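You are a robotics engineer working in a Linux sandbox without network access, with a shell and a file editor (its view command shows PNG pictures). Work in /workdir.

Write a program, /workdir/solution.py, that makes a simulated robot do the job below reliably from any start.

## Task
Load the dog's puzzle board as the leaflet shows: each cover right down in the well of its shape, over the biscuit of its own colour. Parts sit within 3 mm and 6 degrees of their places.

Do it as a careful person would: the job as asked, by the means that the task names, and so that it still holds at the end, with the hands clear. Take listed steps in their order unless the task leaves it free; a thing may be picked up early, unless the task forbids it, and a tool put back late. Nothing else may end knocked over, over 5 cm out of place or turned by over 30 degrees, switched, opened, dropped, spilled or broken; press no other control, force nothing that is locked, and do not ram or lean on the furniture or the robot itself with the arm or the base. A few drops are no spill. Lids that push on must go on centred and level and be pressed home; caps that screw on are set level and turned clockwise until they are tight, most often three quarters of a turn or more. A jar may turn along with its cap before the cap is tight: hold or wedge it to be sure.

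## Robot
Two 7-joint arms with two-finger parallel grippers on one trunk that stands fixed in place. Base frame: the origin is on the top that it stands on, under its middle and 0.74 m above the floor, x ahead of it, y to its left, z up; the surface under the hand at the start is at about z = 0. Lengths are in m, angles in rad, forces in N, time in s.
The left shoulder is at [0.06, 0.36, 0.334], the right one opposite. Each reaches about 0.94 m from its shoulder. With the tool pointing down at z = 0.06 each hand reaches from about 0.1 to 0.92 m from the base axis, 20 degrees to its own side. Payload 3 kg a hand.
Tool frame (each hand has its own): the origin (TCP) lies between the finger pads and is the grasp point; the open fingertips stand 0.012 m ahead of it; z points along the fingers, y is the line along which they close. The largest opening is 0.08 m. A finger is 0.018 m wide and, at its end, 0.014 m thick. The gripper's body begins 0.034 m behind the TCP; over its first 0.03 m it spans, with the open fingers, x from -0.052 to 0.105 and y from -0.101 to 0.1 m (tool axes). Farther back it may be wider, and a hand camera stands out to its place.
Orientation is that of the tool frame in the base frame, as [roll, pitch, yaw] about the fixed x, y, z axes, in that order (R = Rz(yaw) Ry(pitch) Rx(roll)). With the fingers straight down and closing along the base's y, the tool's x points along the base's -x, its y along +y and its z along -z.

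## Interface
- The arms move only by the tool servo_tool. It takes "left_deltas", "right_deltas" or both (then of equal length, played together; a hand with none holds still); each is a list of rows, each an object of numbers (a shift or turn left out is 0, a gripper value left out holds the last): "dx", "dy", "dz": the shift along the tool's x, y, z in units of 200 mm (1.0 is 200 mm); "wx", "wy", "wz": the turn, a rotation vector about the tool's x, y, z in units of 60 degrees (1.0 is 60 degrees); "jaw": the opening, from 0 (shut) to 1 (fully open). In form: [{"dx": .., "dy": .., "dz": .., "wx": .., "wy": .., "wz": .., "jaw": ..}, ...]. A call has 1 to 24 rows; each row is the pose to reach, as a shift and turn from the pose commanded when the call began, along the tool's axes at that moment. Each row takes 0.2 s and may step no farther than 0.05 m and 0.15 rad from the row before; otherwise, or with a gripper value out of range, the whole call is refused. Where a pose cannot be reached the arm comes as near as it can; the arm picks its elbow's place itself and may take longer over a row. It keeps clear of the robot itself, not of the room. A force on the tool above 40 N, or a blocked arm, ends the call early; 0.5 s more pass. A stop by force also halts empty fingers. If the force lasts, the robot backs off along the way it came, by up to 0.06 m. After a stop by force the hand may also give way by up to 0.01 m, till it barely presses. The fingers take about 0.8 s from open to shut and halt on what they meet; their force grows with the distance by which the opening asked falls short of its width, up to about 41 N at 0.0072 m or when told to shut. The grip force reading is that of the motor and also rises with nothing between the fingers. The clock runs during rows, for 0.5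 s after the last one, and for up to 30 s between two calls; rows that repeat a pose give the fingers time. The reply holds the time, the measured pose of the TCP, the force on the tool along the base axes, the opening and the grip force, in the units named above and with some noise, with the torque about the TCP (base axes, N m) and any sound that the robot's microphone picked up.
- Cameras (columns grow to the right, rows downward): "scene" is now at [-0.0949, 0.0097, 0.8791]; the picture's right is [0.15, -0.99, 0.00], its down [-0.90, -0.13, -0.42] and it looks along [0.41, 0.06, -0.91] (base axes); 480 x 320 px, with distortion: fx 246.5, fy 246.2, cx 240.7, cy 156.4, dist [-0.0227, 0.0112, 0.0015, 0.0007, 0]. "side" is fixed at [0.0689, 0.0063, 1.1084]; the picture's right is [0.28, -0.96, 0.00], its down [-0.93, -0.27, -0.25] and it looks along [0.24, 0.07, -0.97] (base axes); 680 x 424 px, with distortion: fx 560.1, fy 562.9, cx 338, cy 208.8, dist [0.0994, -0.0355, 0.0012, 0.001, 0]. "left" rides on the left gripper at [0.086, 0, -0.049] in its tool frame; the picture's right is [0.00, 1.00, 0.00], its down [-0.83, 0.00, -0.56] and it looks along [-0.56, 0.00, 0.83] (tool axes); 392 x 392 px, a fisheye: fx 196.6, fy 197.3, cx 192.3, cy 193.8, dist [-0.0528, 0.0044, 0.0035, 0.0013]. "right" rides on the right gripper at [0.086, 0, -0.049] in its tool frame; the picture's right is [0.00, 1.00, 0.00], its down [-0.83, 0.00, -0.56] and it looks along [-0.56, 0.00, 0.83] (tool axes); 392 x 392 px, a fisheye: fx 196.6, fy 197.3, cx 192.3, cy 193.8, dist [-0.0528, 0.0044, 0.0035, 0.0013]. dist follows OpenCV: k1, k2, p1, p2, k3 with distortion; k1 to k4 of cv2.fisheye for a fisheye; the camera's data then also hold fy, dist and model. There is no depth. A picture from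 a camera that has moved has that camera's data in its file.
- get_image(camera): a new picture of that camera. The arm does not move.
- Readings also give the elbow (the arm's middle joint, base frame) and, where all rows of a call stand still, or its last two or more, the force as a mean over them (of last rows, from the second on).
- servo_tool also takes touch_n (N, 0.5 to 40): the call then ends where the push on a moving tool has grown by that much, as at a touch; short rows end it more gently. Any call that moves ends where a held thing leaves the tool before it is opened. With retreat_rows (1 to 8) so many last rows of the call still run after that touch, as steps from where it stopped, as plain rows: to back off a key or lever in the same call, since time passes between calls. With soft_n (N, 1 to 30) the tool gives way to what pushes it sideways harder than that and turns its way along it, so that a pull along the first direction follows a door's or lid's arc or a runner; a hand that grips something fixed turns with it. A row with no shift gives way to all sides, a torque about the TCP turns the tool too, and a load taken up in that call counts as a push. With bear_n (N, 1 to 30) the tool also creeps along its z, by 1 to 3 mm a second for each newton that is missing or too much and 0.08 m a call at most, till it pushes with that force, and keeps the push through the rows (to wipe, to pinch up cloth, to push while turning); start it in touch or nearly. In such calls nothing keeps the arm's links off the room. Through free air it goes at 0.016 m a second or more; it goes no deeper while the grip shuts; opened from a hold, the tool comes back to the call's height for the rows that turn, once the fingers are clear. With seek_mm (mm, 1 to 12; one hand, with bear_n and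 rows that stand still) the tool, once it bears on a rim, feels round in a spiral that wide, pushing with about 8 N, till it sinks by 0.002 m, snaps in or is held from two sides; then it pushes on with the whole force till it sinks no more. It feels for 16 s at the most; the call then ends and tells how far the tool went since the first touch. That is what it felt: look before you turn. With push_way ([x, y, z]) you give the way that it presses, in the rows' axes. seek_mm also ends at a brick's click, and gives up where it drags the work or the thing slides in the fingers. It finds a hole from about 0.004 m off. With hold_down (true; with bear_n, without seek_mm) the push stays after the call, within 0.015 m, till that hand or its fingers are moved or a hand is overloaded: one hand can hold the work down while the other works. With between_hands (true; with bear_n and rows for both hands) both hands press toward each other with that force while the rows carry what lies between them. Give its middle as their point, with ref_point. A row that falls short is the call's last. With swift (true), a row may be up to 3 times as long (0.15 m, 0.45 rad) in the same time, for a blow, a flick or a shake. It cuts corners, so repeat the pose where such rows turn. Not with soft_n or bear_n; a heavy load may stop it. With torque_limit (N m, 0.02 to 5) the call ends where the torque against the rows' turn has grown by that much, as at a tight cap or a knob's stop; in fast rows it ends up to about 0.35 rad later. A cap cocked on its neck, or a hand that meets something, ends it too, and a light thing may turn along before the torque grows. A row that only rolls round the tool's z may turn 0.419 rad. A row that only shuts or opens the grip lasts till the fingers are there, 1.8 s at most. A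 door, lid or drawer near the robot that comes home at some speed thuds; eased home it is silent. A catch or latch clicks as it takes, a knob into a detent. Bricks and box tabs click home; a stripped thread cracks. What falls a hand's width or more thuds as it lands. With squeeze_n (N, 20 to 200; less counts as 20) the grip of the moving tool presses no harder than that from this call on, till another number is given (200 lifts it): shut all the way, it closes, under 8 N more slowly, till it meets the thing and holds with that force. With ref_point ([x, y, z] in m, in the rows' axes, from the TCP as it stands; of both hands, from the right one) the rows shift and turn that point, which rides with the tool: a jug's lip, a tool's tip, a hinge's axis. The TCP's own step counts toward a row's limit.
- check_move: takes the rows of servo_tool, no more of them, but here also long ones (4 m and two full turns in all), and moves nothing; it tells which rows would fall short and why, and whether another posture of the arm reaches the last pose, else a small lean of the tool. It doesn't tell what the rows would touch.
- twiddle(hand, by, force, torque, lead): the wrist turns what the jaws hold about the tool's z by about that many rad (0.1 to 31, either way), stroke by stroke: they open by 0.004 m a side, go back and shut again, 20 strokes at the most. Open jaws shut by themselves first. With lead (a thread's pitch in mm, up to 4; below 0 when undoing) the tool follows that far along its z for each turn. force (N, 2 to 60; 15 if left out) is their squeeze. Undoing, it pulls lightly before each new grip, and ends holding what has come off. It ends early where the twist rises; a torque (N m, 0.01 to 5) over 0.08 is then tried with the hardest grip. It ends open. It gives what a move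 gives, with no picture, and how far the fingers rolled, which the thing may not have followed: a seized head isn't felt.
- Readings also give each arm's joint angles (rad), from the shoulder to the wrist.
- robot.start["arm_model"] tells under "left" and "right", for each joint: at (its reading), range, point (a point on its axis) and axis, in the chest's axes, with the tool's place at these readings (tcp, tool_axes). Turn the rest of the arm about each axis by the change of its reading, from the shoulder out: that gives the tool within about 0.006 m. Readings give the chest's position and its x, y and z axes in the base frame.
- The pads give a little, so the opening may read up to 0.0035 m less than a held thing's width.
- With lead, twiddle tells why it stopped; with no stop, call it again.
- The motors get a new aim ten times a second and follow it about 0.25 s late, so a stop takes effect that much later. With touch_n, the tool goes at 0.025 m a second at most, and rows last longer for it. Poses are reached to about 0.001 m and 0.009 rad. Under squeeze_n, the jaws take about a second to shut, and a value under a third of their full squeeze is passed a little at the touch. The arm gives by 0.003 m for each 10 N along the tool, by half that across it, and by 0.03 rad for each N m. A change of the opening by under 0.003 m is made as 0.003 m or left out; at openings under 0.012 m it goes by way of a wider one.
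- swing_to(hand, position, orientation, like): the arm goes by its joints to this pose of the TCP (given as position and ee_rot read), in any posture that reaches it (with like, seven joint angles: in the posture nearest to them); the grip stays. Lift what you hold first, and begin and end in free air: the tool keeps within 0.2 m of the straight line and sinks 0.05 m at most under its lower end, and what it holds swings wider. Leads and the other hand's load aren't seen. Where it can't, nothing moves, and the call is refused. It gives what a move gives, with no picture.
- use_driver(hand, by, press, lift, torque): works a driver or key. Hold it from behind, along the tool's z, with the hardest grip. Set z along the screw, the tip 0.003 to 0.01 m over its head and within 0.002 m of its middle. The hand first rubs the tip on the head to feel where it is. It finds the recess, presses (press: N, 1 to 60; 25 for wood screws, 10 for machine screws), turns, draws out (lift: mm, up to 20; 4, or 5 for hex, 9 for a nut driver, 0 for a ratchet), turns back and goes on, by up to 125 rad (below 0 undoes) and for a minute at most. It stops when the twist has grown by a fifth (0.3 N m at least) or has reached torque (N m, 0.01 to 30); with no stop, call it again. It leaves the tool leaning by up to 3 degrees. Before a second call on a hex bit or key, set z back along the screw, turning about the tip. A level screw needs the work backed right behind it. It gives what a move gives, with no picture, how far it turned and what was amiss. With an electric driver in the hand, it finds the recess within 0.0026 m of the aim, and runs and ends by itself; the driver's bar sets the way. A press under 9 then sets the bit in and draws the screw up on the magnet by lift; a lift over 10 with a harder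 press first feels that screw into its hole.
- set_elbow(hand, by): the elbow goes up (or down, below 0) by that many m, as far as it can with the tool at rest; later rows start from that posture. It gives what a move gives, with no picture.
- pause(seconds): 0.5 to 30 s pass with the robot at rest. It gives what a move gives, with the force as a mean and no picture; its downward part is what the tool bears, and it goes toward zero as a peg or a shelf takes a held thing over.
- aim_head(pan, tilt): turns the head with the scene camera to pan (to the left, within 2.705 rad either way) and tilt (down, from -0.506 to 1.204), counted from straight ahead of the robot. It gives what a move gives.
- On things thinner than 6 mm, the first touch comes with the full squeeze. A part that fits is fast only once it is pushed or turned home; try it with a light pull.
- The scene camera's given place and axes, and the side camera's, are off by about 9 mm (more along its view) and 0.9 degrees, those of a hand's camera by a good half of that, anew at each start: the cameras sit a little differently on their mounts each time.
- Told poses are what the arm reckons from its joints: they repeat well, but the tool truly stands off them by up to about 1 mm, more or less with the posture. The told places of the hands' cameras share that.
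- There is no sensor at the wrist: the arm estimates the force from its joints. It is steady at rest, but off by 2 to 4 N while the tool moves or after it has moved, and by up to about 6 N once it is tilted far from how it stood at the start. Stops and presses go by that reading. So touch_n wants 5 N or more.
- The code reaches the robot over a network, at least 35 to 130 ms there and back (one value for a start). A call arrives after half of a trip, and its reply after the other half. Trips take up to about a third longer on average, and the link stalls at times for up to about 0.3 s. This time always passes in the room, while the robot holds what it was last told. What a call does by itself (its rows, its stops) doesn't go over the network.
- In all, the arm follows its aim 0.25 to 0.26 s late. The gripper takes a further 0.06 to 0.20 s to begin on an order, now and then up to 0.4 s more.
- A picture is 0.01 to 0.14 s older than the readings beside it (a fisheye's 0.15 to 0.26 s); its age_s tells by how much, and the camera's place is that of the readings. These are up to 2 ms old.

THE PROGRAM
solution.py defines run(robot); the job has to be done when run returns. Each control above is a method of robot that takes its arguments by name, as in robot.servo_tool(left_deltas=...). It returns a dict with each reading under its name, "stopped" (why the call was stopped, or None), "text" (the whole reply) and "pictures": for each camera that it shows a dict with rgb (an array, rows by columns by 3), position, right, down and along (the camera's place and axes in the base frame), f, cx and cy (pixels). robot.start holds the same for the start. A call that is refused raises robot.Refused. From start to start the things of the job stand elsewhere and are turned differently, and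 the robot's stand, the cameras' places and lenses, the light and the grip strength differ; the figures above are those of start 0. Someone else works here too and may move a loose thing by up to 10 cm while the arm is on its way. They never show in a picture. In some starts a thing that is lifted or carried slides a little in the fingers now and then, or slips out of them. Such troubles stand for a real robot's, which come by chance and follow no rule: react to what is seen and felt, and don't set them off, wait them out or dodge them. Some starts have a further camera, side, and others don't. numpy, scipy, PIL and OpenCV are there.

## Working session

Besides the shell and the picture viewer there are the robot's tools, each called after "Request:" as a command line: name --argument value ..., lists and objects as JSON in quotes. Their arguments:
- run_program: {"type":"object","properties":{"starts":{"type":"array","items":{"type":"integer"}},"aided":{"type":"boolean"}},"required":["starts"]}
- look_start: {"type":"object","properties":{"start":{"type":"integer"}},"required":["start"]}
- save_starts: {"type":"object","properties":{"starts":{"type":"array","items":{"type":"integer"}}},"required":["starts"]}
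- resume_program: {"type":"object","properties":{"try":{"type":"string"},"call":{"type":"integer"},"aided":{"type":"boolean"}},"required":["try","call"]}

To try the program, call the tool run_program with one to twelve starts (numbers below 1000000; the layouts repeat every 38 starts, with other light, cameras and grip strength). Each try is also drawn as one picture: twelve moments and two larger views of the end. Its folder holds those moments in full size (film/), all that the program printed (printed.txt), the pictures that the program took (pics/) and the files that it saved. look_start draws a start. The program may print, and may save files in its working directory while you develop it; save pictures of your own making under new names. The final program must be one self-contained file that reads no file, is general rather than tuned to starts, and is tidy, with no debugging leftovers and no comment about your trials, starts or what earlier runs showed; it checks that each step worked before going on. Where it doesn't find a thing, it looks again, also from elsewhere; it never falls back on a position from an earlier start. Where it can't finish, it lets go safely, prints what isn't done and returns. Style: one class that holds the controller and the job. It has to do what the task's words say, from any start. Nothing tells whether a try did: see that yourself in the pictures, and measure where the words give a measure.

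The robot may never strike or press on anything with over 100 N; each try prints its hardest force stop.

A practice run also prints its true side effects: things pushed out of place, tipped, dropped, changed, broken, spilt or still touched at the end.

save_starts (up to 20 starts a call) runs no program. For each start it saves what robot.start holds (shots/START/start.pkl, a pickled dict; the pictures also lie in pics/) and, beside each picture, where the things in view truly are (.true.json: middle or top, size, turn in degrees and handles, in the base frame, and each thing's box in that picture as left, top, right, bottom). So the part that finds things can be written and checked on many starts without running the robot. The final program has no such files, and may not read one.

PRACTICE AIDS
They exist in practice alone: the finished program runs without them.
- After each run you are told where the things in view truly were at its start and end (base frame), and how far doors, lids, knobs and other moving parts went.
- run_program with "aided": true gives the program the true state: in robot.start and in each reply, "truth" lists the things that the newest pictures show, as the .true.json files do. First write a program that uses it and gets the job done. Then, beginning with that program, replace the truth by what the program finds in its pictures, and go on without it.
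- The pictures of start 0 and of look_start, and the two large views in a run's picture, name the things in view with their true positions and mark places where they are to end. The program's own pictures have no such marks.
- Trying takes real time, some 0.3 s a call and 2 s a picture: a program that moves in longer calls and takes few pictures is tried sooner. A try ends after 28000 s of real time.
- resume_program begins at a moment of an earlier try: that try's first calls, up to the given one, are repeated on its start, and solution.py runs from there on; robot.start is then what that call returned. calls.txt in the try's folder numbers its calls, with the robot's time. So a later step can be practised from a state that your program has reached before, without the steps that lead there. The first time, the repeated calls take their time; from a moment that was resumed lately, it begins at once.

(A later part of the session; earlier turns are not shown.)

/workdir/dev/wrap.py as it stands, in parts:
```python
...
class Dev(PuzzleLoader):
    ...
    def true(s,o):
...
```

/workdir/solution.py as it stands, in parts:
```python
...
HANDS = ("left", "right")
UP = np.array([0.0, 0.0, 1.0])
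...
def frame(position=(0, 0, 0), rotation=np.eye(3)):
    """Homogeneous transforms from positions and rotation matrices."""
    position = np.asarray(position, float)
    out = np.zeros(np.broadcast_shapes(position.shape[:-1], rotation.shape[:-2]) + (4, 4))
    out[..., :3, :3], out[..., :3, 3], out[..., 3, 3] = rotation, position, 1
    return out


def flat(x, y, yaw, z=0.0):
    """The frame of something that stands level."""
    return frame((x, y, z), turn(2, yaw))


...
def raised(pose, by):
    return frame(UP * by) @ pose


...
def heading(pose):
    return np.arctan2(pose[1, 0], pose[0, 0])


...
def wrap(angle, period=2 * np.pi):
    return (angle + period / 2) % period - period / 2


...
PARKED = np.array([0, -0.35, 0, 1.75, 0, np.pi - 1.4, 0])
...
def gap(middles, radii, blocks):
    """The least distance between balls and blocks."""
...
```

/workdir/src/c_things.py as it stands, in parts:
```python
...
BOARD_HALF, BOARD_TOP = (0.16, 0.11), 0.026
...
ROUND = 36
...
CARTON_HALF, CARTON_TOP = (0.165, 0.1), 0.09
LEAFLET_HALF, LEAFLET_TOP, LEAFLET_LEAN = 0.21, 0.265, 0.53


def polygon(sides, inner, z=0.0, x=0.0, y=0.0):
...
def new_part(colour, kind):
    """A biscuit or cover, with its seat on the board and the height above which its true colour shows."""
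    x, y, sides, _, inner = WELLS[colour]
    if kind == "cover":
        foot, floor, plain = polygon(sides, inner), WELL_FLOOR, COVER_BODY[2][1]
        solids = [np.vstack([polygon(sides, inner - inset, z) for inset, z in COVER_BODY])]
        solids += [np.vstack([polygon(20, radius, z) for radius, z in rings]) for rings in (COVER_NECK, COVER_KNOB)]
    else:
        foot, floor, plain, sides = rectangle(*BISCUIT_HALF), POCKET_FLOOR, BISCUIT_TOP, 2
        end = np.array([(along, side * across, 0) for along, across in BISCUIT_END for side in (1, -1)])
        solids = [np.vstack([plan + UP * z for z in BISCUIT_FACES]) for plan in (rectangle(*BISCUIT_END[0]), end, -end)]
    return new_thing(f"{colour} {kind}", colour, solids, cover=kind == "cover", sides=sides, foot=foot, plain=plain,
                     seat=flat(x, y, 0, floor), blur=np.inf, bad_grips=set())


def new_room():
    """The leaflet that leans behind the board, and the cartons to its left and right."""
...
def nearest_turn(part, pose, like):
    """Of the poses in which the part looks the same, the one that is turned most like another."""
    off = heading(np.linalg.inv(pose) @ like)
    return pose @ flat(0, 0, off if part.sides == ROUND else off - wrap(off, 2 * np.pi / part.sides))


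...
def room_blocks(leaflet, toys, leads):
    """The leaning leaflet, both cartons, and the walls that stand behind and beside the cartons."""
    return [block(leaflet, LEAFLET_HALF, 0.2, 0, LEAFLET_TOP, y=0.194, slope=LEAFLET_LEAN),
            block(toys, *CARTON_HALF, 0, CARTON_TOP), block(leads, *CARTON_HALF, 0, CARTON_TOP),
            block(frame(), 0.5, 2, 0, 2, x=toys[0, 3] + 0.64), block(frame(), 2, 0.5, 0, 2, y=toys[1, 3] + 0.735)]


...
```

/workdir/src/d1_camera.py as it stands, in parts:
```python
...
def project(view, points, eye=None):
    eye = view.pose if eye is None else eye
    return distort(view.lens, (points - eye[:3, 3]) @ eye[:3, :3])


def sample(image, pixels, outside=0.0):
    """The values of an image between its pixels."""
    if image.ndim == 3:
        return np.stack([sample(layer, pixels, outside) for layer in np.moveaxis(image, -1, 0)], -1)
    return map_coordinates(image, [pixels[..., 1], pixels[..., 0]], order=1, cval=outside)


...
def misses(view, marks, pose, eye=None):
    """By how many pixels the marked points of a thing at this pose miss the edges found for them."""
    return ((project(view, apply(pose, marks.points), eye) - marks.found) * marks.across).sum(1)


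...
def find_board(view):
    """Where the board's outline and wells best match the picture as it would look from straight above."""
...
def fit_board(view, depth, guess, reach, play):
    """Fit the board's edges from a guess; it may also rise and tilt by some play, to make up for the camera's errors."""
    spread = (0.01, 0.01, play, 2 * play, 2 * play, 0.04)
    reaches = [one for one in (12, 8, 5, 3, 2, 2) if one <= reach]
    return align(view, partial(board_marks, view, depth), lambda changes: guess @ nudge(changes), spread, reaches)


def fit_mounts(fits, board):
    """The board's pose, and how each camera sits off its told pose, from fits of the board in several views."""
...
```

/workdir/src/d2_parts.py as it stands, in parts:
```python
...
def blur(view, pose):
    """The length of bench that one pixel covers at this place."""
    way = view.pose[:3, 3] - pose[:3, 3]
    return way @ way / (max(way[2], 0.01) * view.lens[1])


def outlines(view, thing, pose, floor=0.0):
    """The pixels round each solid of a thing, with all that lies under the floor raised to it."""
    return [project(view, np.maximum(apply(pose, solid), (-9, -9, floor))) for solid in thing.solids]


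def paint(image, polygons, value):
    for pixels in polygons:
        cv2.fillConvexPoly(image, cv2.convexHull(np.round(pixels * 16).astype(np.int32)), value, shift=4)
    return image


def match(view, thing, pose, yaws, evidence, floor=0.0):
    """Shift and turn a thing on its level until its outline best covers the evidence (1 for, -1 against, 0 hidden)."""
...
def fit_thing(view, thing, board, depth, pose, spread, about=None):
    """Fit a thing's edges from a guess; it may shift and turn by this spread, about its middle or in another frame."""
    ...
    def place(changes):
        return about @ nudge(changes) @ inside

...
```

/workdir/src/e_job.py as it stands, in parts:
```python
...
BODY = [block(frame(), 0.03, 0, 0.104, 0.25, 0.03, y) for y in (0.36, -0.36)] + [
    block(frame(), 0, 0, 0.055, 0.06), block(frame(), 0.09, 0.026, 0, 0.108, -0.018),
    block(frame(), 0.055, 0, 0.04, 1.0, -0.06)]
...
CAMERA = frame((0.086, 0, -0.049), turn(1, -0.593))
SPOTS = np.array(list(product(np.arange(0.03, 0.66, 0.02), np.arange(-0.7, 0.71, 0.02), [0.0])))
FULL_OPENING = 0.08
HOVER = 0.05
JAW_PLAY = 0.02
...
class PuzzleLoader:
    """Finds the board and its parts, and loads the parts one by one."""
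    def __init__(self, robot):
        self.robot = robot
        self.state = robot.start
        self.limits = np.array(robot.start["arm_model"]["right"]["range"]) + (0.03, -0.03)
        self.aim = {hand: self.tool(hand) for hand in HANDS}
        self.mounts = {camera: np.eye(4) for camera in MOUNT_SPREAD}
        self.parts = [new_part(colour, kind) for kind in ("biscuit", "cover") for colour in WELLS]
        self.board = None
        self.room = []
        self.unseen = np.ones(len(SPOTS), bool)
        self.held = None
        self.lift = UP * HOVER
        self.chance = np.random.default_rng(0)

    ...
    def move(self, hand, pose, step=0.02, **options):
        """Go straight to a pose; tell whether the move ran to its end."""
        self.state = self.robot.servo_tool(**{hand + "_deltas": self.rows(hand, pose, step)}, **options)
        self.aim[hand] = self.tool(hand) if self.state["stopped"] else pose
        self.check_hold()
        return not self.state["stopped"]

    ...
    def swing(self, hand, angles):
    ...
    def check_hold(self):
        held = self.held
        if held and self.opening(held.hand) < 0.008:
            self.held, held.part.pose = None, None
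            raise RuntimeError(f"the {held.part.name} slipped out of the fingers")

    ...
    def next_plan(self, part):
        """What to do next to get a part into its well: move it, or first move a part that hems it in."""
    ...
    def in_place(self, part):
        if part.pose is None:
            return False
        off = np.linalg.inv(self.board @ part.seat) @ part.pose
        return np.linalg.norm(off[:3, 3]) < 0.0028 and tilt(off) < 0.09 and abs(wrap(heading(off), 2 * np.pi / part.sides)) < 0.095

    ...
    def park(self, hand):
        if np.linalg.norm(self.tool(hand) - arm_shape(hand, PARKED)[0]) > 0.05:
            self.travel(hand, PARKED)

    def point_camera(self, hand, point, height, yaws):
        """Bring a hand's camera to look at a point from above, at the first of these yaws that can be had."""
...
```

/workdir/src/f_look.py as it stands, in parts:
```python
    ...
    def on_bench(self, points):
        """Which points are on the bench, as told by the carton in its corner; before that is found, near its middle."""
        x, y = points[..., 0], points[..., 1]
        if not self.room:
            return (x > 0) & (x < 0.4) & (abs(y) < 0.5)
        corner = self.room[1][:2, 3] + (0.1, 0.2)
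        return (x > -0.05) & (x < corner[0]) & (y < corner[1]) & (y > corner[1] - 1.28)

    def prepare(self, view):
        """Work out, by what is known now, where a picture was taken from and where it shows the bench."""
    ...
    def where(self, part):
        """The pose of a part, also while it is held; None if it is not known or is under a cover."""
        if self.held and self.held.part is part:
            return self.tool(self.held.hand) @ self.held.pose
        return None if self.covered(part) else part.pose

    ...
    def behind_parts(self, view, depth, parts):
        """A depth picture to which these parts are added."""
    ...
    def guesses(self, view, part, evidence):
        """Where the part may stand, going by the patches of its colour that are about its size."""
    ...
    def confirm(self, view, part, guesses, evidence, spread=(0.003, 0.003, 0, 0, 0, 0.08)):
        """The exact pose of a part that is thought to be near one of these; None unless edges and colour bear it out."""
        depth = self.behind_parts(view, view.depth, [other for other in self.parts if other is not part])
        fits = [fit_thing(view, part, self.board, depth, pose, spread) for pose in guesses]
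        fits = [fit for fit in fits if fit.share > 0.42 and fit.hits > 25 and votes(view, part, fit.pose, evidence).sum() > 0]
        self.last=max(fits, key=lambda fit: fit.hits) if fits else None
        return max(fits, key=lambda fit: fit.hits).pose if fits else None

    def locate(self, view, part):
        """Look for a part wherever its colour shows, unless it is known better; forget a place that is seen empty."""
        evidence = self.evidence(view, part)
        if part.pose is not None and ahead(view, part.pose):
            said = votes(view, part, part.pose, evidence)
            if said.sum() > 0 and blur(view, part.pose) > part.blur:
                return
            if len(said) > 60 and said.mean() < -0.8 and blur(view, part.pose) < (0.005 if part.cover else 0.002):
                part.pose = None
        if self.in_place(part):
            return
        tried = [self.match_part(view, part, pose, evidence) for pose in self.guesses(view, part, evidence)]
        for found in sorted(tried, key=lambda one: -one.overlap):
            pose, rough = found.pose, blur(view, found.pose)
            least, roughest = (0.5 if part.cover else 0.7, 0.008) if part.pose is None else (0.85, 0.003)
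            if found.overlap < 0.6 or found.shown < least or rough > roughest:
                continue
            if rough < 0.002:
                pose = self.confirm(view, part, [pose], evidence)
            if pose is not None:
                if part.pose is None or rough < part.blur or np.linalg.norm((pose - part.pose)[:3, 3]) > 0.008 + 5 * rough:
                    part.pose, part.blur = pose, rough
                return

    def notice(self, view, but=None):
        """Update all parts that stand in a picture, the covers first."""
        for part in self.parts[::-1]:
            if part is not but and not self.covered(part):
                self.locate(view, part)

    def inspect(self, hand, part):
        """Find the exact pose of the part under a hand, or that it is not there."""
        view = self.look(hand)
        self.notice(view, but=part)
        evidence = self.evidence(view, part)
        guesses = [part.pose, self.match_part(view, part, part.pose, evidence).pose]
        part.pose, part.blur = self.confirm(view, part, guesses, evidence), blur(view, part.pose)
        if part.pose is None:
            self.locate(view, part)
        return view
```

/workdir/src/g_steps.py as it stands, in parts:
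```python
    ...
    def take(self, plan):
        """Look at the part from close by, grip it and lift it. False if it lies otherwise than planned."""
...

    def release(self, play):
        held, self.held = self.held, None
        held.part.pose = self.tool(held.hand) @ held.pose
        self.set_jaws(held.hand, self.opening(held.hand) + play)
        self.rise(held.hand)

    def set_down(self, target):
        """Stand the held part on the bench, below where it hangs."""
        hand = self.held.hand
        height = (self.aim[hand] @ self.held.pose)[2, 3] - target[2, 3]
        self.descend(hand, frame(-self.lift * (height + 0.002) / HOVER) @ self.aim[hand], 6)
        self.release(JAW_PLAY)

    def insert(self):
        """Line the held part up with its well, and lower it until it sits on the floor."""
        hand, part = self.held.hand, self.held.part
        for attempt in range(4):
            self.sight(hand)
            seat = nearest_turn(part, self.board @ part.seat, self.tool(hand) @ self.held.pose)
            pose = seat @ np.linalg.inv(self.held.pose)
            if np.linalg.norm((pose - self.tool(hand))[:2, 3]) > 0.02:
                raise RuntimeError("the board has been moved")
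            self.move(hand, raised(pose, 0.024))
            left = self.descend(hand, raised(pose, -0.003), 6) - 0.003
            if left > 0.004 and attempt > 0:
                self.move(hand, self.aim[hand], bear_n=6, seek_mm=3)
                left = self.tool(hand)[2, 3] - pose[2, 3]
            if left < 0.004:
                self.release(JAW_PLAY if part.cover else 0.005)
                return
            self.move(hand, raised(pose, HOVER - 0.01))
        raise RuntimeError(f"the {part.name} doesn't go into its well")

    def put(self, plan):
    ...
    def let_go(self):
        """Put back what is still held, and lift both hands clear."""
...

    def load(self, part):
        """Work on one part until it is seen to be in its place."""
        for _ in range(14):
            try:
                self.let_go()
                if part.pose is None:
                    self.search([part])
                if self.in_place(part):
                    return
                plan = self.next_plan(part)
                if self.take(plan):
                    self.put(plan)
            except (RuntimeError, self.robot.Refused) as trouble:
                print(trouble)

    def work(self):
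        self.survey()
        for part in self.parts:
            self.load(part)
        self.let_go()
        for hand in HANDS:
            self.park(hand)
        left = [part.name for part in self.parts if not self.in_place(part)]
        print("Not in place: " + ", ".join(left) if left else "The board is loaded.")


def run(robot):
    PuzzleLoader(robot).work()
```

View /workdir/v/a.png

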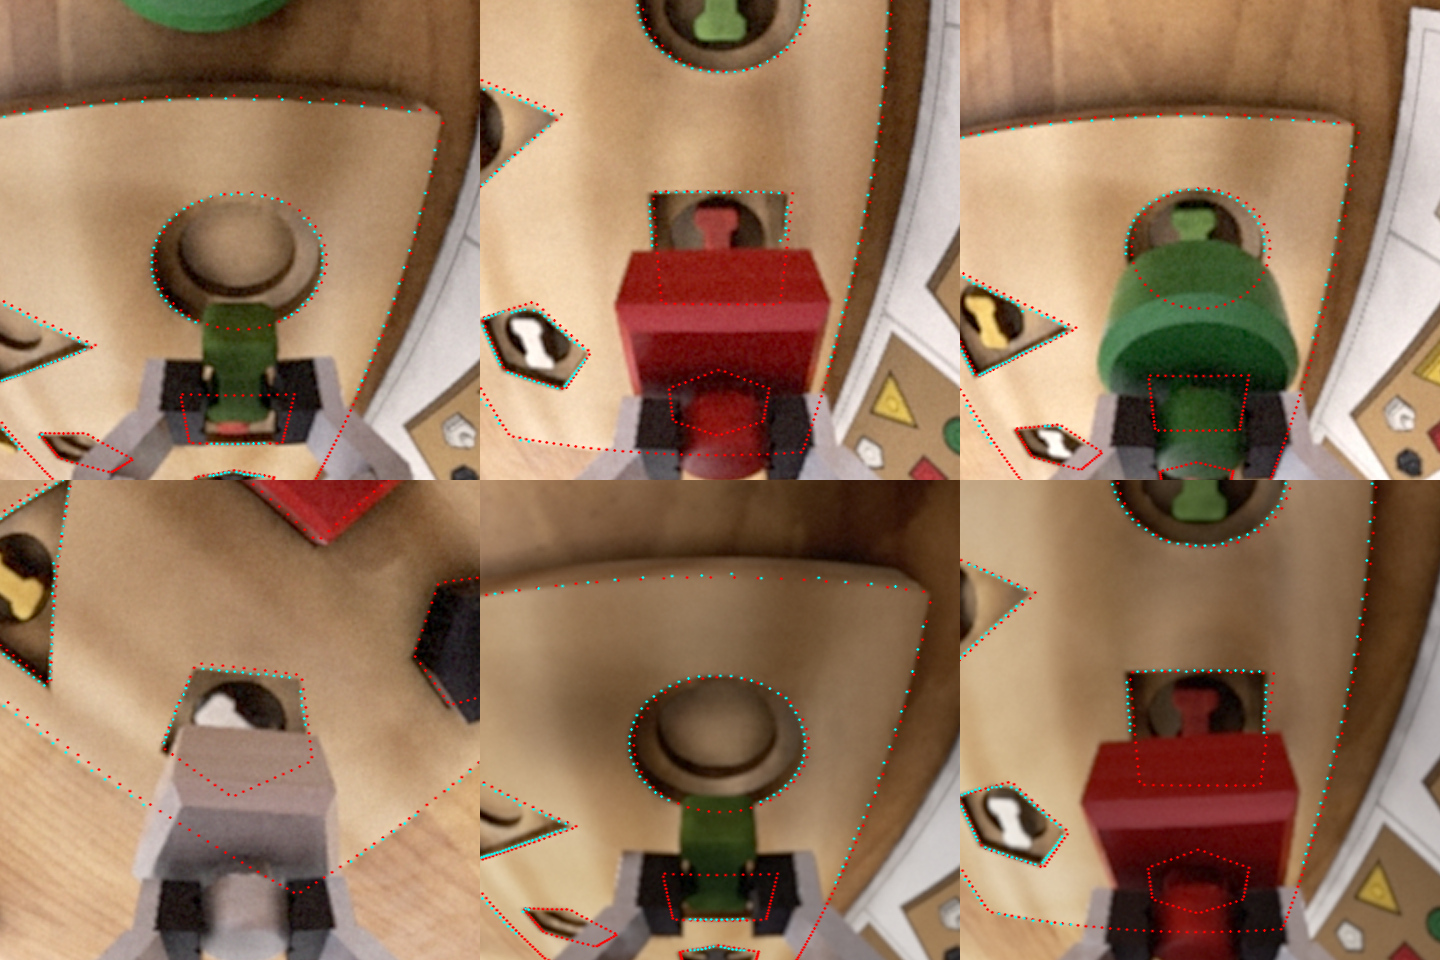

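```bash
cd /workdir; python - <<'E'
p='src/c_things.py'; s=open(p).read()
s=s.replace("seat=flat(x, y, 0, floor), blur=np.inf, bad_grips=set())","seat=flat(x, y, 0, floor), blur=np.inf, bad_grips=set(), last=None, unseen=np.ones(len(SPOTS), bool))")
s=s.replace("LEAFLET_HALF, LEAFLET_TOP, LEAFLET_LEAN = 0.21, 0.265, 0.53\n","LEAFLET_HALF, LEAFLET_TOP, LEAFLET_LEAN = 0.21, 0.265, 0.53\nSPOTS = np.array(list(product(np.arange(0.01, 0.7, 0.02), np.arange(-0.7, 0.71, 0.02), [0.0])))\n")
open(p,'w').write(s)
p='src/e_job.py'; s=open(p).read()
s=s.replace("SPOTS = np.array(list(product(np.arange(0.03, 0.66, 0.02), np.arange(-0.7, 0.71, 0.02), [0.0])))\n","")
s=s.replace("        self.unseen = np.ones(len(SPOTS), bool)\n","")
s=s.replace('''            self.held, held.part.pose = None, None
''','''            self.held = None
            self.lose(held.part, self.tool(held.hand))
''')
open(p,'w').write(s)

p='src/f_look.py'; s=open(p).read()
s=s.replace('''(0.005 if part.cover else 0.002):
                part.pose = None
''','''(0.005 if part.cover else 0.002):
                self.lose(part, part.pose)
''')
s=s.replace('''                if part.pose is None or rough < part.blur or np.linalg.norm((pose - part.pose)[:3, 3]) > 0.008 + 5 * rough:
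                    part.pose, part.blur = pose, rough
                return
''','''                if part.pose is None or np.linalg.norm((pose - part.pose)[:3, 3]) > 0.008 + 5 * rough:
                    part.blur, part.bad_grips = np.inf, set()
                if rough < part.blur:
                    part.pose, part.blur = pose, rough
                return
        if part.pose is None:
            part.unseen &= (sample(evidence, project(view, SPOTS)) > -0.9) | (blur(view, frame(SPOTS)) > 0.002)

    def lose(self, part, near):
        """Note that a part has to be looked for anew, first near this pose."""
        part.pose, part.last, part.unseen = None, near[:3, 3], np.ones(len(SPOTS), bool)
''')
s=s.replace('''        part.pose, part.blur = self.confirm(view, part, guesses, evidence), blur(view, part.pose)
        if part.pose is None:
            self.locate(view, part)
        return view
''','''        part.pose, part.blur = self.confirm(view, part, guesses, evidence), blur(view, part.pose)
        if part.pose is None:
            self.lose(part, guesses[0])
            self.locate(view, part)
        return view

    def sight(self, hand):
        """Measure, in one picture, how the held part sits in the fingers and where the board is."""
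        view, held, tool = self.look(hand), self.held, self.tool(hand)
        spread = np.array([0.0015, 0.0003, 0.0015, 0.008, 0.03, 0.05 if held.part.cover else 0.01])
        near, far = (fit_thing(view, held.part, self.board, view.depth, tool @ held.pose, spread * k, tool) for k in (1, 3))
        fit = far if far.hits > 1.2 * near.hits else near
        self.last = fit
        if fit.share > 0.42:
            held.pose = np.linalg.inv(tool) @ fit.pose
        if not self.track_board(view):
            raise RuntimeError("the board is not where it was")
        self.notice(view, but=held.part)

    def track_board(self, view):
        """Fit the board anew, and move what stands on it along; False if it is not seen."""
        depth = self.behind_parts(view, view.depth, self.parts)
        fit = fit_board(view, depth, self.board, 5, 1e-5)
        if fit.share < 0.65 and (guess := find_board(view)) is not None:
            fit = fit_board(view, depth, guess, 8, 1e-5)
        self.last_board = fit
        if fit.share < 0.65 or fit.hits < 30:
            return False
        board = flat(*fit.pose[:2, 3], heading(fit.pose))
        for part in self.parts:
            if part.pose is not None and part.pose[2, 3] > 0.004:
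                part.pose = board @ np.linalg.inv(self.board) @ part.pose
        self.board = board
        return True

    def search(self, part):
        """Look for a part with the head's camera, then with the hands', first near where it was last."""
        for hand in HANDS:
            self.park(hand)
        self.notice(self.look("scene"))
        part.unseen &= self.on_bench(SPOTS) & (gap(SPOTS[:, None], 0.02, BODY + room_blocks(*self.room)) > 0)
        ways = np.linalg.norm(SPOTS - (self.board[:3, 3] / 2 if part.last is None else part.last), axis=1)
        while part.pose is None and part.unseen.any():
            spot = SPOTS[np.where(part.unseen, ways, 9).argmin()]
            part.unseen &= np.linalg.norm(SPOTS - spot, axis=1) > 0.05
            for hand in HANDS if spot[1] > 0 else HANDS[::-1]:
                if self.point_camera(hand, spot, 0.16, (0, 0.8, -0.8, np.pi, 1.6, -1.6)):
                    self.notice(self.look(hand))
                    break
        if part.pose is None:
            part.unseen[:] = True
            raise RuntimeError(f"the {part.name} is nowhere to be seen")

    def find_room(self, view):
        """Find the leaflet behind the board, and a carton to either side of it."""
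        self.room = []
        view, found = self.prepare(view), []
        for thing, aside in zip(new_room(), (0, 0.45, -0.45)):
            whole = cv2.morphologyEx(np.float32(view.colours[thing.colour] > 0.5), cv2.MORPH_CLOSE, np.ones((15, 15)))
            evidence = (2 * whole * (view.colours["red"] < 0.5) - 1) * (view.depth > 8)
            guess = flat(*self.board[:2, 3] + (0.22, aside), -np.pi / 2)
            rough = match(view, thing, guess, np.radians([0, -5, 5, -10, 10]), evidence)
            if rough.overlap < 0.55:
                raise RuntimeError(f"the {thing.name} is not seen")
            found.append(fit_thing(view, thing, self.board, view.depth, rough.pose, (0.006, 0.006, 0, 0, 0, 0.03)).pose)
            paint(view.depth, outlines(view, thing, found[-1]), 0.5)
        self.room = found

    def board_in(self, view, guess, reach):
        """A fit of the board that allows for a camera whose errors aren't known yet."""
        fit = guess is not None and fit_board(view, view.depth, guess, reach, 0.008)
        if not fit or fit.share < 0.6:
            raise RuntimeError(f"the {view.camera} camera doesn't show the board")
        return fit

    def survey(self):
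        """Find the board, the room and the parts, and learn from the board how the cameras sit."""
        overview = self.look("scene")
        fits = [self.board_in(overview, find_board(overview), 3)]
        self.board, self.mounts = fit_mounts(fits, flat(*fits[0].pose[:2, 3], heading(fits[0].pose)))
        self.find_room(overview)
        for hand, (height, yaw) in product(HANDS, ((0.17, 0.0), (0.1, 0.9), (0.1, -0.9))):
            if self.point_camera(hand, self.board[:3, 3] + UP * BOARD_TOP, height, yaw + np.array([0, 0.3, -0.3, np.pi, 1.6, -1.6])):
                view = self.look(hand)
                fits.append(self.board_in(view, find_board(view) if len(fits) == 1 else self.board, 12))
                self.board, self.mounts = fit_mounts(fits, self.board)
                if len(fits) == 2:
                    self.find_room(overview)
        self.find_room(overview)
        for fit in fits:
            if np.median(abs(misses(self.prepare(fit.view), fit.marks, self.board))) > 0.8:
                raise RuntimeError("the pictures of the board don't agree")
            self.notice(fit.view)
''')
s=s.replace('''        view = self.look(hand)
        self.notice(view, but=part)
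''','''        view = self.look(hand)
        if part.pose[2, 3] > 0.004:
            self.track_board(view)
        self.notice(view, but=part)
''')
open(p,'w').write(s)

p='src/d2_parts.py'; s=open(p).read()
s=s.replace('''    way = view.pose[:3, 3] - pose[:3, 3]
    return way @ way / (max(way[2], 0.01) * view.lens[1])
''','''    way = view.pose[:3, 3] - pose[..., :3, 3]
    return (way ** 2).sum(-1) / (np.maximum(way[..., 2], 0.01) * view.lens[1])
''')
open(p,'w').write(s)

p='src/g_steps.py'; s=open(p).read()
s=s.replace('''    def release(self, play):
        held, self.held = self.held, None
        held.part.pose = self.tool(held.hand) @ held.pose
''','''    def release(self, level, play):
        held, self.held = self.held, None
        pose = self.tool(held.hand) @ held.pose
        held.part.pose, held.part.bad_grips = flat(*pose[:2, 3], heading(pose), level), set()
''')
s=s.replace("        self.release(JAW_PLAY)\n","        self.release(target[2, 3], JAW_PLAY)\n").replace("self.release(JAW_PLAY if part.cover else 0.005)","self.release(seat[2, 3], JAW_PLAY if part.cover else 0.005)")
a=s.index('    def load(self')
s=s[:a]+'''    def load(self, part):
        """Work on one part until it is seen to be in its place."""
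        for _ in range(14):
            try:
                self.let_go()
                if part.pose is None:
                    self.search(part)
                if self.in_place(part):
                    return
                plan = self.next_plan(part)
                if self.take(plan):
                    self.put(plan)
            except (RuntimeError, self.robot.Refused) as trouble:
                print(trouble)

    def work(self):
        for hand in HANDS:
            self.move(hand, raised(self.aim[hand], 0.06), step=0.03)
            self.swing(hand, PARKED)
        self.survey()
        for part in self.parts:
            self.load(part)
        self.let_go()
        for hand in HANDS:
            self.park(hand)
        left = [part.name for part in self.parts if not self.in_place(part)]
        print("Not in place: " + ", ".join(left) if left else "The board is loaded.")


def run(robot):
    PuzzleLoader(robot).work()
'''
open(p,'w').write(s)
E
cat > dev/wrap_vis.py <<'E'
    def note(s):
        T=s.true(dict(truth=s.robot.log[-1]['truth'])); return T
    def err(s,p,A,T):
        return np.r_[1000*(A-T)[:3,3],0 if p.sides==ROUND else np.degrees(wrap(heading(A)-heading(T),2*np.pi/p.sides))].round(1)
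    def look(s,camera):
        v=super().look(camera); s.T=s.note(); return v
    def survey(s):
        super().survey(); K=s.known
        print('   survey: missing',[p.name for p in s.parts if p.pose is None],*[(1000*(a-K[n]@flat(0,d,0))[:2,3]).round(1) for a,n,d in zip([s.board]+s.room,('puzzle board','leaflet','dog toys carton','dog leads carton'),(0,-.0885,0,0)) if n in K])
    def search(s,part):
        n=len(s.robot.log); s.focus=part.name
        try: super().search(part)
        finally: print(f'   [{s.robot.n}] SEARCH',part.name,len(s.robot.log)-n,'pics',part.pose is not None and part.pose[:3,3].round(3),s.known.get(part.name,np.eye(4))[:3,3].round(3))
    def inspect(s,hand,part):
        v=super().inspect(hand,part); T=s.T; n=part.name
        o=f'   [{s.robot.n}] p{len(s.robot.log)-1} inspect'
        if part.pose is None: print(o,'NOT SEEN',n in T and (T[n][:3,3].round(3),T[n+'/tilt'])); return v
        if part.pose[2,3]>.004: o+=f' SEAT est {s.err(part,part.pose,s.board@part.seat)} ok={s.in_place(part)}'+(f" true {s.err(part,T[n],s.known['puzzle board']@part.seat)}" if n in T else '')
        print(o,'share',s.last and round(s.last.share,2),*(('err',s.err(part,part.pose,T[n]),'tilt',T[n+'/tilt']) if n in T else ()))
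        return v
    def sight(s,hand):
        old,b=s.held.pose,s.board; super().sight(hand); T=s.T; p=s.held.part; n=p.name
        def six(A): d=A@np.linalg.inv(old); return np.r_[1000*(A-old)[:3,3],np.degrees(Rotation.from_matrix(d[:3,:3]).as_rotvec())[1:]].round(1)
        print(f'   [{s.robot.n}] p{len(s.robot.log)-1} sight',six(s.held.pose),round(s.last.share,2),'board',(1000*((s.board-b)@p.seat)[:2,3]).round(1),round(s.last_board.share,2),
              *(('true',six(np.linalg.inv(s.tool(hand))@nearest_turn(p,T[n],s.tool(hand)@old))[[0,1,2,4]],T[n+'/tilt']) if n in T else ()))
E
cat > mk.sh <<'E'
cat src/*.py dev/wrap.py dev/wrap_vis.py dev/wrap_run.py > solution.py
E
sh mk.sh; python -m pyflakes solution.py 2>/dev/null | head; OMP_NUM_THREADS=1 python dev/w1.py 46 66 | head
```

```text
46 6 missing []
46 21 forgot green cover [ 57.6 -35.1   0.    0. ] True
66 6 missing ['black biscuit']
66 7 had no/wrong black biscuit
time/pic 0.18
take black biscuit   3 rms [0.8 0.7 0.  0. ] max [1.3 1.1 0.  0.1] min share 0.72
take red biscuit     2 rms [1.1 0.3 0.  0.3] max [1.2 0.4 0.  0.4] min share 0.83
take green biscuit   3 rms [0.9 0.8 0.  0.9] max [1.1 1.2 0.  1.4] min share 0.8
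take white biscuit   3 rms [1.2 1.2 0.  1.3] max [1.5 1.6 0.  2.2] min share 0.72
take yellow biscuit  4 rms [0.5 0.8 0.  0.4] max [0.8 1.5 0.  0.5] min share 0.75
```

Request:
run_program --starts '[101,102,103,104]' --aided true

```text
start 101: the program ran to its end; ended at 408 s after 324 calls; force stops 0; side effects: none; picture: runs/017_start101/film.png
truly, at the start (base frame, m): puzzle board middle [0.385, -0.05, 0.013], turned -90.0 degrees; bone biscuit middle [0.22, -0.32, 0.008], turned -67.0 degrees; round cover middle [0.369, 0.202, 0.028], turned -165.0 degrees; bone biscuit middle [0.164, 0.048, 0.008], turned 20.0 degrees; square cover middle [0.352, -0.337, 0.028], turned -65.0 degrees; bone biscuit middle [0.27, -0.514, 0.008], turned -36.0 degrees; six-sided cover middle [0.225, 0.335, 0.028], turned 69.0 degrees; bone biscuit middle [0.343, -0.261, 0.008], turned 34.0 degrees; three-sided cover middle [0.443, -0.445, 0.028], turned 178.0 degrees; bone biscuit middle [0.216, 0.239, 0.008], turned -41.0 degrees; five-sided cover middle [0.449, 0.318, 0.028], turned -105.0 degrees; leaflet middle [0.652, -0.086, 0.133], turned -92.0 degrees; dog toys carton middle [0.615, 0.4, 0.045], turned -93.0 degrees; dog leads carton middle [0.62, -0.49, 0.045], turned -88.0 degrees
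truly, at the end (base frame, m): puzzle board middle [0.384, -0.05, 0.013], turned -90.0 degrees; bone biscuit middle [0.434, 0.053, 0.016], turned -90.0 degrees; round cover middle [0.434, 0.053, 0.044], turned 173.0 degrees; bone biscuit middle [0.435, -0.048, 0.016], turned 90.0 degrees; square cover middle [0.434, -0.05, 0.044], turned 180.0 degrees; bone biscuit middle [0.435, -0.151, 0.016], turned 90.0 degrees; six-sided cover middle [0.434, -0.151, 0.044], turned 31.0 degrees; bone biscuit middle [0.322, 0.011, 0.016], turned 90.0 degrees; three-sided cover middle [0.335, 0.01, 0.044], turned -90.0 degrees; bone biscuit middle [0.333, -0.111, 0.016], turned -90.0 degrees; five-sided cover middle [0.329, -0.112, 0.044], turned 126.0 degrees
The board is loaded.
cpu 21 calls 324 pics 50

start 102: the program ran to its end; ended at 701 s after 527 calls; force stops 0; side effects: none; picture: runs/017_start102/film.png
truly, at the start (base frame, m): puzzle board middle [0.462, -0.036, 0.013], turned -92.0 degrees; bone biscuit middle [0.259, -0.291, 0.008], turned -77.0 degrees; round cover middle [0.281, 0.156, 0.028], turned 120.0 degrees; bone biscuit middle [0.292, 0.276, 0.008], turned 127.0 degrees; square cover middle [0.411, -0.27, 0.028], turned -108.0 degrees; bone biscuit middle [0.481, -0.294, 0.008], turned 107.0 degrees; six-sided cover middle [0.395, 0.33, 0.028], turned 3.0 degrees; bone biscuit middle [0.286, -0.11, 0.008], turned 126.0 degrees; three-sided cover middle [0.485, -0.387, 0.028], turned 27.0 degrees; bone biscuit middle [0.184, 0.309, 0.008], turned -6.0 degrees; five-sided cover middle [0.392, 0.442, 0.028], turned 1.0 degrees; dog toys carton middle [0.665, 0.45, 0.045], turned -93.0 degrees; leaflet middle [0.703, -0.037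, 0.133], turned -94.0 degrees; dog leads carton middle [0.67, -0.44, 0.045], turned -88.0 degrees
truly, at the end (base frame, m): puzzle board middle [0.461, -0.036, 0.013], turned -92.0 degrees; bone biscuit middle [0.515, 0.064, 0.016], turned -92.0 degrees; round cover middle [0.515, 0.065, 0.044], turned 96.0 degrees; bone biscuit middle [0.51, -0.038, 0.016], turned 90.0 degrees; square cover middle [0.511, -0.037, 0.044], turned -92.0 degrees; bone biscuit middle [0.508, -0.14, 0.016], turned 88.0 degrees; six-sided cover middle [0.508, -0.139, 0.044], turned -92.0 degrees; bone biscuit middle [0.401, 0.027, 0.016], turned 88.0 degrees; three-sided cover middle [0.478, -0.468, 0.028], turned 17.0 degrees; bone biscuit middle [0.407, -0.093, 0.016], turned -91.0 degrees; five-sided cover middle [0.411, -0.095, 0.044], turned -92.0 degrees
the board is not where it was
the board is not where it was
the board is not where it was
the board is not where it was
the board is not where it was
the board is not where it was
the board is not where it was
Not in place: yellow cover
cpu 40 calls 527 pics 66

start 103: the program ran to its end; ended at 524 s after 414 calls; force stops 0; side effects: none; picture: runs/017_start103/film.png
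truly, at the start (base frame, m): puzzle board middle [0.385, -0.005, 0.013], turned -88.0 degrees; bone biscuit middle [0.2, -0.231, 0.008], turned -79.0 degrees; round cover middle [0.42, 0.202, 0.028], turned -88.0 degrees; bone biscuit middle [0.176, 0.088, 0.008], turned 68.0 degrees; square cover middle [0.355, -0.271, 0.028], turned -52.0 degrees; bone biscuit middle [0.166, -0.314, 0.008], turned -51.0 degrees; six-sided cover middle [0.402, 0.299, 0.028], turned -93.0 degrees; bone biscuit middle [0.234, -0.117, 0.008], turned 157.0 degrees; three-sided cover middle [0.39, -0.445, 0.028], turned 144.0 degrees; bone biscuit middle [0.249, 0.223, 0.008], turned -27.0 degrees; five-sided cover middle [0.407, 0.463, 0.028], turned 64.0 degrees; dog toys carton middle [0.615, 0.45, 0.045], turned -93.0 degrees; leaflet middle [0.619, 0.007, 0.133], turned -90.0 degrees; dog leads carton middle [0.62, -0.44, 0.045], turned -88.0 degrees
truly, at the end (base frame, m): puzzle board middle [0.384, -0.005, 0.013], turned -88.0 degrees; bone biscuit middle [0.431, 0.099, 0.016], turned -89.0 degrees; round cover middle [0.431, 0.099, 0.044], turned -178.0 degrees; bone biscuit middle [0.435, -0.004, 0.016], turned -89.0 degrees; square cover middle [0.434, -0.004, 0.044], turned 1.0 degrees; bone biscuit middle [0.438, -0.104, 0.016], turned -89.0 degrees; six-sided cover middle [0.437, -0.106, 0.044], turned 152.0 degrees; bone biscuit middle [0.32, 0.054, 0.016], turned -89.0 degrees; three-sided cover middle [0.315, 0.043, 0.044], turned 152.0 degrees; bone biscuit middle [0.335, -0.066, 0.016], turned -89.0 degrees; five-sided cover middle [0.331, 0.342, 0.024], turned -174.0 degrees
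the white cover is no longer where it was
the white cover is no longer where it was
the white cover is no longer where it was
the white cover is no longer where it was
the white cover is no longer where it was
the white cover is no longer where it was
the yellow cover slipped out of the fingers
Not in place: white cover
cpu 28 calls 414 pics 71

start 104: the program ran to its end; ended at 399 s after 303 calls; force stops 0; side effects: none; picture: runs/017_start104/film.png
truly, at the start (base frame, m): puzzle board middle [0.373, -0.106, 0.013], turned -85.0 degrees; bone biscuit middle [0.416, -0.422, 0.008], turned -140.0 degrees; round cover middle [0.449, 0.126, 0.028], turned -98.0 degrees; bone biscuit middle [0.311, 0.165, 0.008], turned -164.0 degrees; square cover middle [0.377, -0.346, 0.028], turned -63.0 degrees; bone biscuit middle [0.318, -0.566, 0.008], turned -125.0 degrees; six-sided cover middle [0.367, 0.237, 0.028], turned -96.0 degrees; bone biscuit middle [0.274, -0.369, 0.008], turned 138.0 degrees; three-sided cover middle [0.4, -0.509, 0.028], turned 100.0 degrees; bone biscuit middle [0.131, 0.141, 0.008], turned 125.0 degrees; five-sided cover middle [0.244, 0.304, 0.028], turned -139.0 degrees; leaflet middle [0.621, -0.095, 0.133], turned -90.0 degrees; dog leads carton middle [0.57, -0.54, 0.045], turned -88.0 degrees; dog toys carton middle [0.565, 0.35, 0.045], turned -93.0 degrees
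truly, at the end (base frame, m): puzzle board middle [0.373, -0.106, 0.013], turned -85.0 degrees; bone biscuit middle [0.415, -0.001, 0.016], turned 95.0 degrees; round cover middle [0.414, 0.001, 0.044], turned -178.0 degrees; bone biscuit middle [0.423, -0.102, 0.016], turned -85.0 degrees; square cover middle [0.423, -0.101, 0.044], turned -175.0 degrees; bone biscuit middle [0.433, -0.203, 0.016], turned -85.0 degrees; six-sided cover middle [0.433, -0.203, 0.044], turned 95.0 degrees; bone biscuit middle [0.306, -0.05, 0.016], turned 95.0 degrees; three-sided cover middle [0.299, -0.041, 0.044], turned 35.0 degrees; bone biscuit middle [0.326, -0.171, 0.016], turned 95.0 degrees; five-sided cover middle [0.329, -0.173, 0.044], turned -157.0 degrees
The board is loaded.
cpu 23 calls 303 pics 45
```

```bash
cd /workdir; cat runs/017_start101/dev.txt | cut -c1-170; echo; grep -v "^   .*down\|inspect share" runs/017_start102/dev.txt | tail -32 | head -14| cut -c1-170; echo; tail -62 runs/017_start103/dev.txt | head -24 | cut -c1-170; tail -14 runs/017_start103/dev.txt | cut -c1-170
```

```text
   survey: missing ['black biscuit'] [-0.9  0.1] [-1.5  2.1]
   [54] SEARCH black biscuit 6 pics [ 0.269 -0.512  0.   ] [ 0.27  -0.514  0.   ]
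[54] t=72 black biscuit right final=False cost 3.9 lean 15 w18 sh0
   [59] p13 inspect share 0.9 err [ 0.3 -0.1  0.   0.2] tilt 0
   [67] down: left 1.9 [1.3, -0.6, 2.2] opening 0.0171
   [71] p14 inspect share 0.9 err [-0.5  0.3  0.  -0.1] tilt 0
[71] t=95 black biscuit left final=True cost 0.7 lean 0 w18 sh0
   [78] p15 inspect share 0.77 err [-1.2 -0.6 -0.  -0.4] tilt 0
   [86] p16 sight [-0.9  0.1  0.3 -1.6 -0.2] 0.7 board [ 0.7 -0.3] 0.94 true [ 0.8  0.5 -0.3  0.6] 0
   [88] down: left 3.3 [0.2, 0.9, 1.4] opening 0.0167
   [92] p17 inspect SEAT est [-0.2 -0.  -0.  -0.1] ok=True true [0. 0. 0. 0.] share 0.78 err [-0.7 -0.5 -0.  -0.4] tilt 0
[92] t=121 red biscuit left final=True cost 1.7 lean 0 w18 sh0
   [97] p18 inspect share 0.81 err [-1.7 -0.7  0.  -0.4] tilt 0
   [105] p19 sight [-0.8 -0.3  0.2 -2.6 -0.1] 0.71 board [-0.8 -0. ] 0.93 true [ 1.4  0.3 -0.1 -0.3] 0
   [107] down: left 3.3 [0.5, 1.2, 0.6] opening 0.0171
   [111] p20 inspect SEAT est [0.2 0.9 0.  0.5] ok=True true [0. 1. 0. 0.] share 0.77 err [-0.6 -0.6  0.   0.1] tilt 0
[111] t=142 green biscuit left final=False cost 5.0 lean -15 w36 sh0
   [116] p21 inspect share 0.77 err [-1.5 -0.7  0.  -0.7] tilt 0
   [126] down: left 1.5 [1.6, 1.1, 3.9] opening 0.0346
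   [130] p22 inspect share 0.81 err [-1.2 -0.4  0.  -1.1] tilt 0
[130] t=170 green biscuit left final=True cost 1.1 lean 0 w18 sh0
   [135] p23 inspect share 0.85 err [-1.3 -0.7  0.  -0.2] tilt 0
   [143] p24 sight [-0.9 -0.4  0.6 -1.6 -0.3] 0.71 board [-0.9  0. ] 0.95 true [ 0.4  1.   0.1 -0.2] 0
   [145] down: left 3.1 [0.7, 1.5, 0.6] opening 0.0167
   [149] p25 inspect SEAT est [-0.4  0.4 -0.  -0.9] ok=True true [0. 1. 0. 0.] share 0.79 err [-1.5 -1.  -0.  -1.2] tilt 0
[149] t=194 white biscuit right final=True cost 1.8 lean 0 w18 sh0
   [156] p26 inspect share 0.77 err [-0.7  0.2 -0.  -1.3] tilt 0
   [164] p27 sight [-0.2  0.7 -0.2  0.1  0.6] 0.75 board [1.3 0.3] 1.0 true [ 0.5 -0.2 -0.5  0.9] 0
   [166] down: left 3.4 [0.8, -1.0, -0.1] opening 0.0167
   [170] p28 inspect SEAT est [ 0.4 -0.6  0.  -0.3] ok=True true [ 0. -1.  0. -1.] share 0.78 err [-0.2  0.8  0.   0.5] tilt 0
[170] t=218 yellow biscuit left final=False cost 2.9 lean 0 w36 sh0
   [177] p29 inspect share 0.75 err [-1.2 -0.3 -0.  -0.9] tilt 0
   [184] down: left 2.2 [0.9, 2.1, 1.3] opening 0.0346
   [188] p30 inspect share 0.8 err [-0.9 -0.3  0.  -0.6] tilt 0
[189] t=243 yellow biscuit left final=True cost 1.0 lean 0 w18 sh0
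   [193] p31 inspect share 0.85 err [-0.9 -0.6  0.  -0.8] tilt 0
   [201] p32 sight [-0.4 -0.6  0.1 -1.9  0. ] 0.75 board [-0.9 -0.5] 0.95 true [ 0.6  0.5 -0.   0.6] 1
   [203] down: left 3.6 [1.2, 1.3, 1.1] opening 0.0167
   [207] p33 inspect SEAT est [-0.1  0.2  0.  -0.7] ok=True true [0. 1. 0. 0.] share 0.76 err [-0.8 -1.1  0.  -0.7] tilt 0
[207] t=264 black cover right final=True cost 3.6 lean -15 w22 sh1
   [214] p34 inspect share 0.81 err [ 0.3  0.4 -0.  -1.2] tilt 0
   [223] p35 sight [-1.3  0.2 -0.2 -1.2  0.1] 0.81 board [1.1 0.7] 0.91 true [-0.2  0.  -0.2 -1.1] 0
   [225] down: left 3.4 [1.7, -1.2, 0.4] opening 0.0209
   [229] p36 inspect SEAT est [ 0.1  0.1 -0.   0.5] ok=True true [0. 1. 0. 1.] share 0.74 err [ 0.1 -0.4 -0.  -0.7] tilt 0
[229] t=292 red cover left final=True cost 1.3 lean 0 w22 sh0
   [236] p37 inspect share 0.91 err [-1.5  0.2 -0.  -0.6] tilt 0
   [246] p38 sight [-1.1 -0.5  0.  -0.3 -0. ] 0.91 board [-1.  -0.8] 0.96 true [-0.1  0.5  0.2 -0.3] 0
   [248] down: left 2.9 [0.6, 1.2, 1.1] opening 0.0209
   [252] p39 inspect SEAT est [ 0.  -0.5  0.  -0.1] ok=True true [0. 0. 0. 0.] share 0.85 err [-0.4 -0.7  0.  -0.3] tilt 0
[252] t=322 green cover right final=True cost 0.7 lean 0 w22 sh0
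   [259] TRUTH moved green cover 54 mm from [0.369 0.202 0.   ] to [0.4   0.246 0.   ] turn 1 tilt 0
   [259] p40 inspect share 0.89 err [ 0.4  0.4 -0.   0. ] tilt 0
[259] t=331 green cover right final=True cost 0.8 lean 0 w22 sh0
   [263] p41 inspect share 0.88 err [-0.3  0.5 -0.   0. ] tilt 0
   [271] p42 sight [-0.4 -0.1  0.7 -0.  -0.2] 0.86 board [-0.6  1.1] 0.96 true [-0.9 -0.3 -0.2 -0. ] 0
   [273] down: left 2.1 [1.5, -1.6, 2.1] opening 0.0209
   [277] p43 inspect SEAT est [-0.2  0.7 -0.   0. ] ok=True true [0. 1. 0. 0.] share 0.81 err [-0.8  0.3 -0.   0. ] tilt 0
[277] t=350 white cover left final=True cost 1.4 lean 0 w22 sh0
   [284] p44 inspect share 0.81 err [-1.2 -0.4  0.   0.1] tilt 0
   [293] p45 sight [-0.6  0.4 -0.7 -0.2  0.5] 0.77 board [ 0.2 -1.5] 0.93 true [ 0.2 -0.   0.   0.5] 0
   [295] down: left 3.6 [0.6, 0.3, 0.4] opening 0.0209
   [299] p46 inspect SEAT est [ 0.1 -0.1  0.  -0.4] ok=True true [-0.4 -0.1  0.   0. ] share 0.77 err [-0.8 -0.4  0.  -0.6] tilt 0
[299] t=377 yellow cover right final=True cost 1.3 lean 0 w22 sh0
   [306] p47 inspect share 0.92 err [-0.8  0.9  0.  -0.4] tilt 0
   [316] p48 sight [-0.4  0.5  2.3  0.3 -3.3] 0.89 board [0.1 0.6] 0.99 true [-0.8  0.2  3.3 -4.1] 0
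   [318] down: left 3.5 [0.6, 0.3, 2.3] opening 0.0209
   [322] p49 inspect SEAT est [ 0.  -1.1  0.   0.1] ok=True true [0.5 0.  0.  0. ] share 0.75 err [-1.1  0.   0.  -0. ] tilt 0
The board is loaded.

[230] t=297 white cover left final=True cost 1.7 lean 0 w22 sh0
   [246] p37 sight [ 1.5  0.8 -0.9 -0.4 -0.2] 0.86 board [-1.7  0.6] 0.94 true [0.3 0.1 0.1 0. ] 0
   [252] p38 inspect SEAT est [ 0.4 -0.4  0.  -0.3] ok=True true [ 0.9 -0.7  0.   0. ] share 0.71 err [-0.3  1.1  0.  -0. ] tilt 0
[252] t=326 yellow cover right final=True cost 1.1 lean 0 w22 sh0
   [259] TRUTH moved yellow cover 78 mm from [ 0.491 -0.398  0.   ] to [ 0.473 -0.474  0.   ] turn -10 tilt 0
[259] t=335 yellow cover right final=True cost 1.3 lean 0 w22 sh0
the board is not where it was
[279] t=362 yellow cover right final=True cost 1.3 lean 0 w22 sh0
the board is not where it was
[299] t=390 yellow cover right final=True cost 1.3 lean 0 w22 sh0
the board is not where it was
[320] t=419 yellow cover right final=True cost 1.3 lean 0 w22 sh0
the board is not where it was
[341] t=449 yellow cover right final=True cost 1.3 lean 0 w22 sh0

the white cover is no longer where it was
   [269] SEARCH white cover 1 pics [0.335 0.342 0.   ] [ 0.331  0.345 -0.025]
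[269] t=325 white cover right final=True cost 1.6 lean 0 w22 sh0
   [274] p42 inspect NOT SEEN (array([ 0.331,  0.345, -0.025]), 122)
the white cover is no longer where it was
   [278] SEARCH white cover 1 pics [0.335 0.342 0.   ] [ 0.331  0.345 -0.025]
[278] t=338 white cover right final=True cost 1.6 lean 0 w22 sh0
   [283] p44 inspect NOT SEEN (array([ 0.331,  0.345, -0.025]), 122)
the white cover is no longer where it was
   [287] SEARCH white cover 1 pics [0.335 0.342 0.   ] [ 0.331  0.345 -0.025]
[287] t=350 white cover right final=True cost 1.6 lean 0 w22 sh0
   [292] p46 inspect NOT SEEN (array([ 0.331,  0.345, -0.025]), 122)
the white cover is no longer where it was
   [296] SEARCH white cover 1 pics [0.335 0.342 0.   ] [ 0.331  0.345 -0.025]
[296] t=362 white cover right final=True cost 1.6 lean 0 w22 sh0
   [301] p48 inspect NOT SEEN (array([ 0.331,  0.345, -0.025]), 122)
the white cover is no longer where it was
   [305] SEARCH white cover 1 pics [0.335 0.342 0.   ] [ 0.331  0.345 -0.025]
[305] t=375 white cover right final=True cost 1.6 lean 0 w22 sh0
   [310] p50 inspect NOT SEEN (array([ 0.331,  0.345, -0.025]), 122)
the white cover is no longer where it was
   [314] SEARCH white cover 1 pics [0.335 0.342 0.   ] [ 0.331  0.345 -0.025]
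[314] t=388 white cover right final=True cost 1.6 lean 0 w22 sh0
   [319] p52 inspect NOT SEEN (array([ 0.331,  0.345, -0.025]), 122)
the white cover is no longer where it was
[373] t=475 yellow cover right final=True cost 1.7 lean 0 w22 sh0
   [378] p65 inspect share 0.79 err [ 0.1  0.3  0.  -0.6] tilt 0
   [384] STOP swing_to stopped (right hand): the held thing left the tool; the commanded pose is now the measured one
the yellow cover slipped out of the fingers
   [388] SEARCH yellow cover 1 pics [ 0.45 -0.21  0.  ] [ 0.455 -0.196  0.   ]
[388] t=494 yellow cover right final=True cost 1.0 lean 0 w22 sh0
   [393] p67 inspect share 0.83 err [ 0.8  0.5  0.  -1.2] tilt 0
[393] t=500 yellow cover right final=True cost 1.0 lean 0 w22 sh0
   [397] p68 inspect share 0.86 err [ 0.1  0.4  0.  -1.2] tilt 0
   [406] p69 sight [ 0.1  0.6  3.5 -0.1  1.7] 0.87 board [ 1.3 -0.2] 0.9 true [ 0.1 -0.4  3.8  0.9] 0
   [408] down: left 3.4 [0.3, -0.3, 2.3] opening 0.0207
   [412] p70 inspect SEAT est [ 0.5  0.8  0.  -0.1] ok=True true [0.9 1.2 0.  0. ] share 0.81 err [ 0.   0.6  0.  -1.2] tilt 0
Not in place: white cover
```

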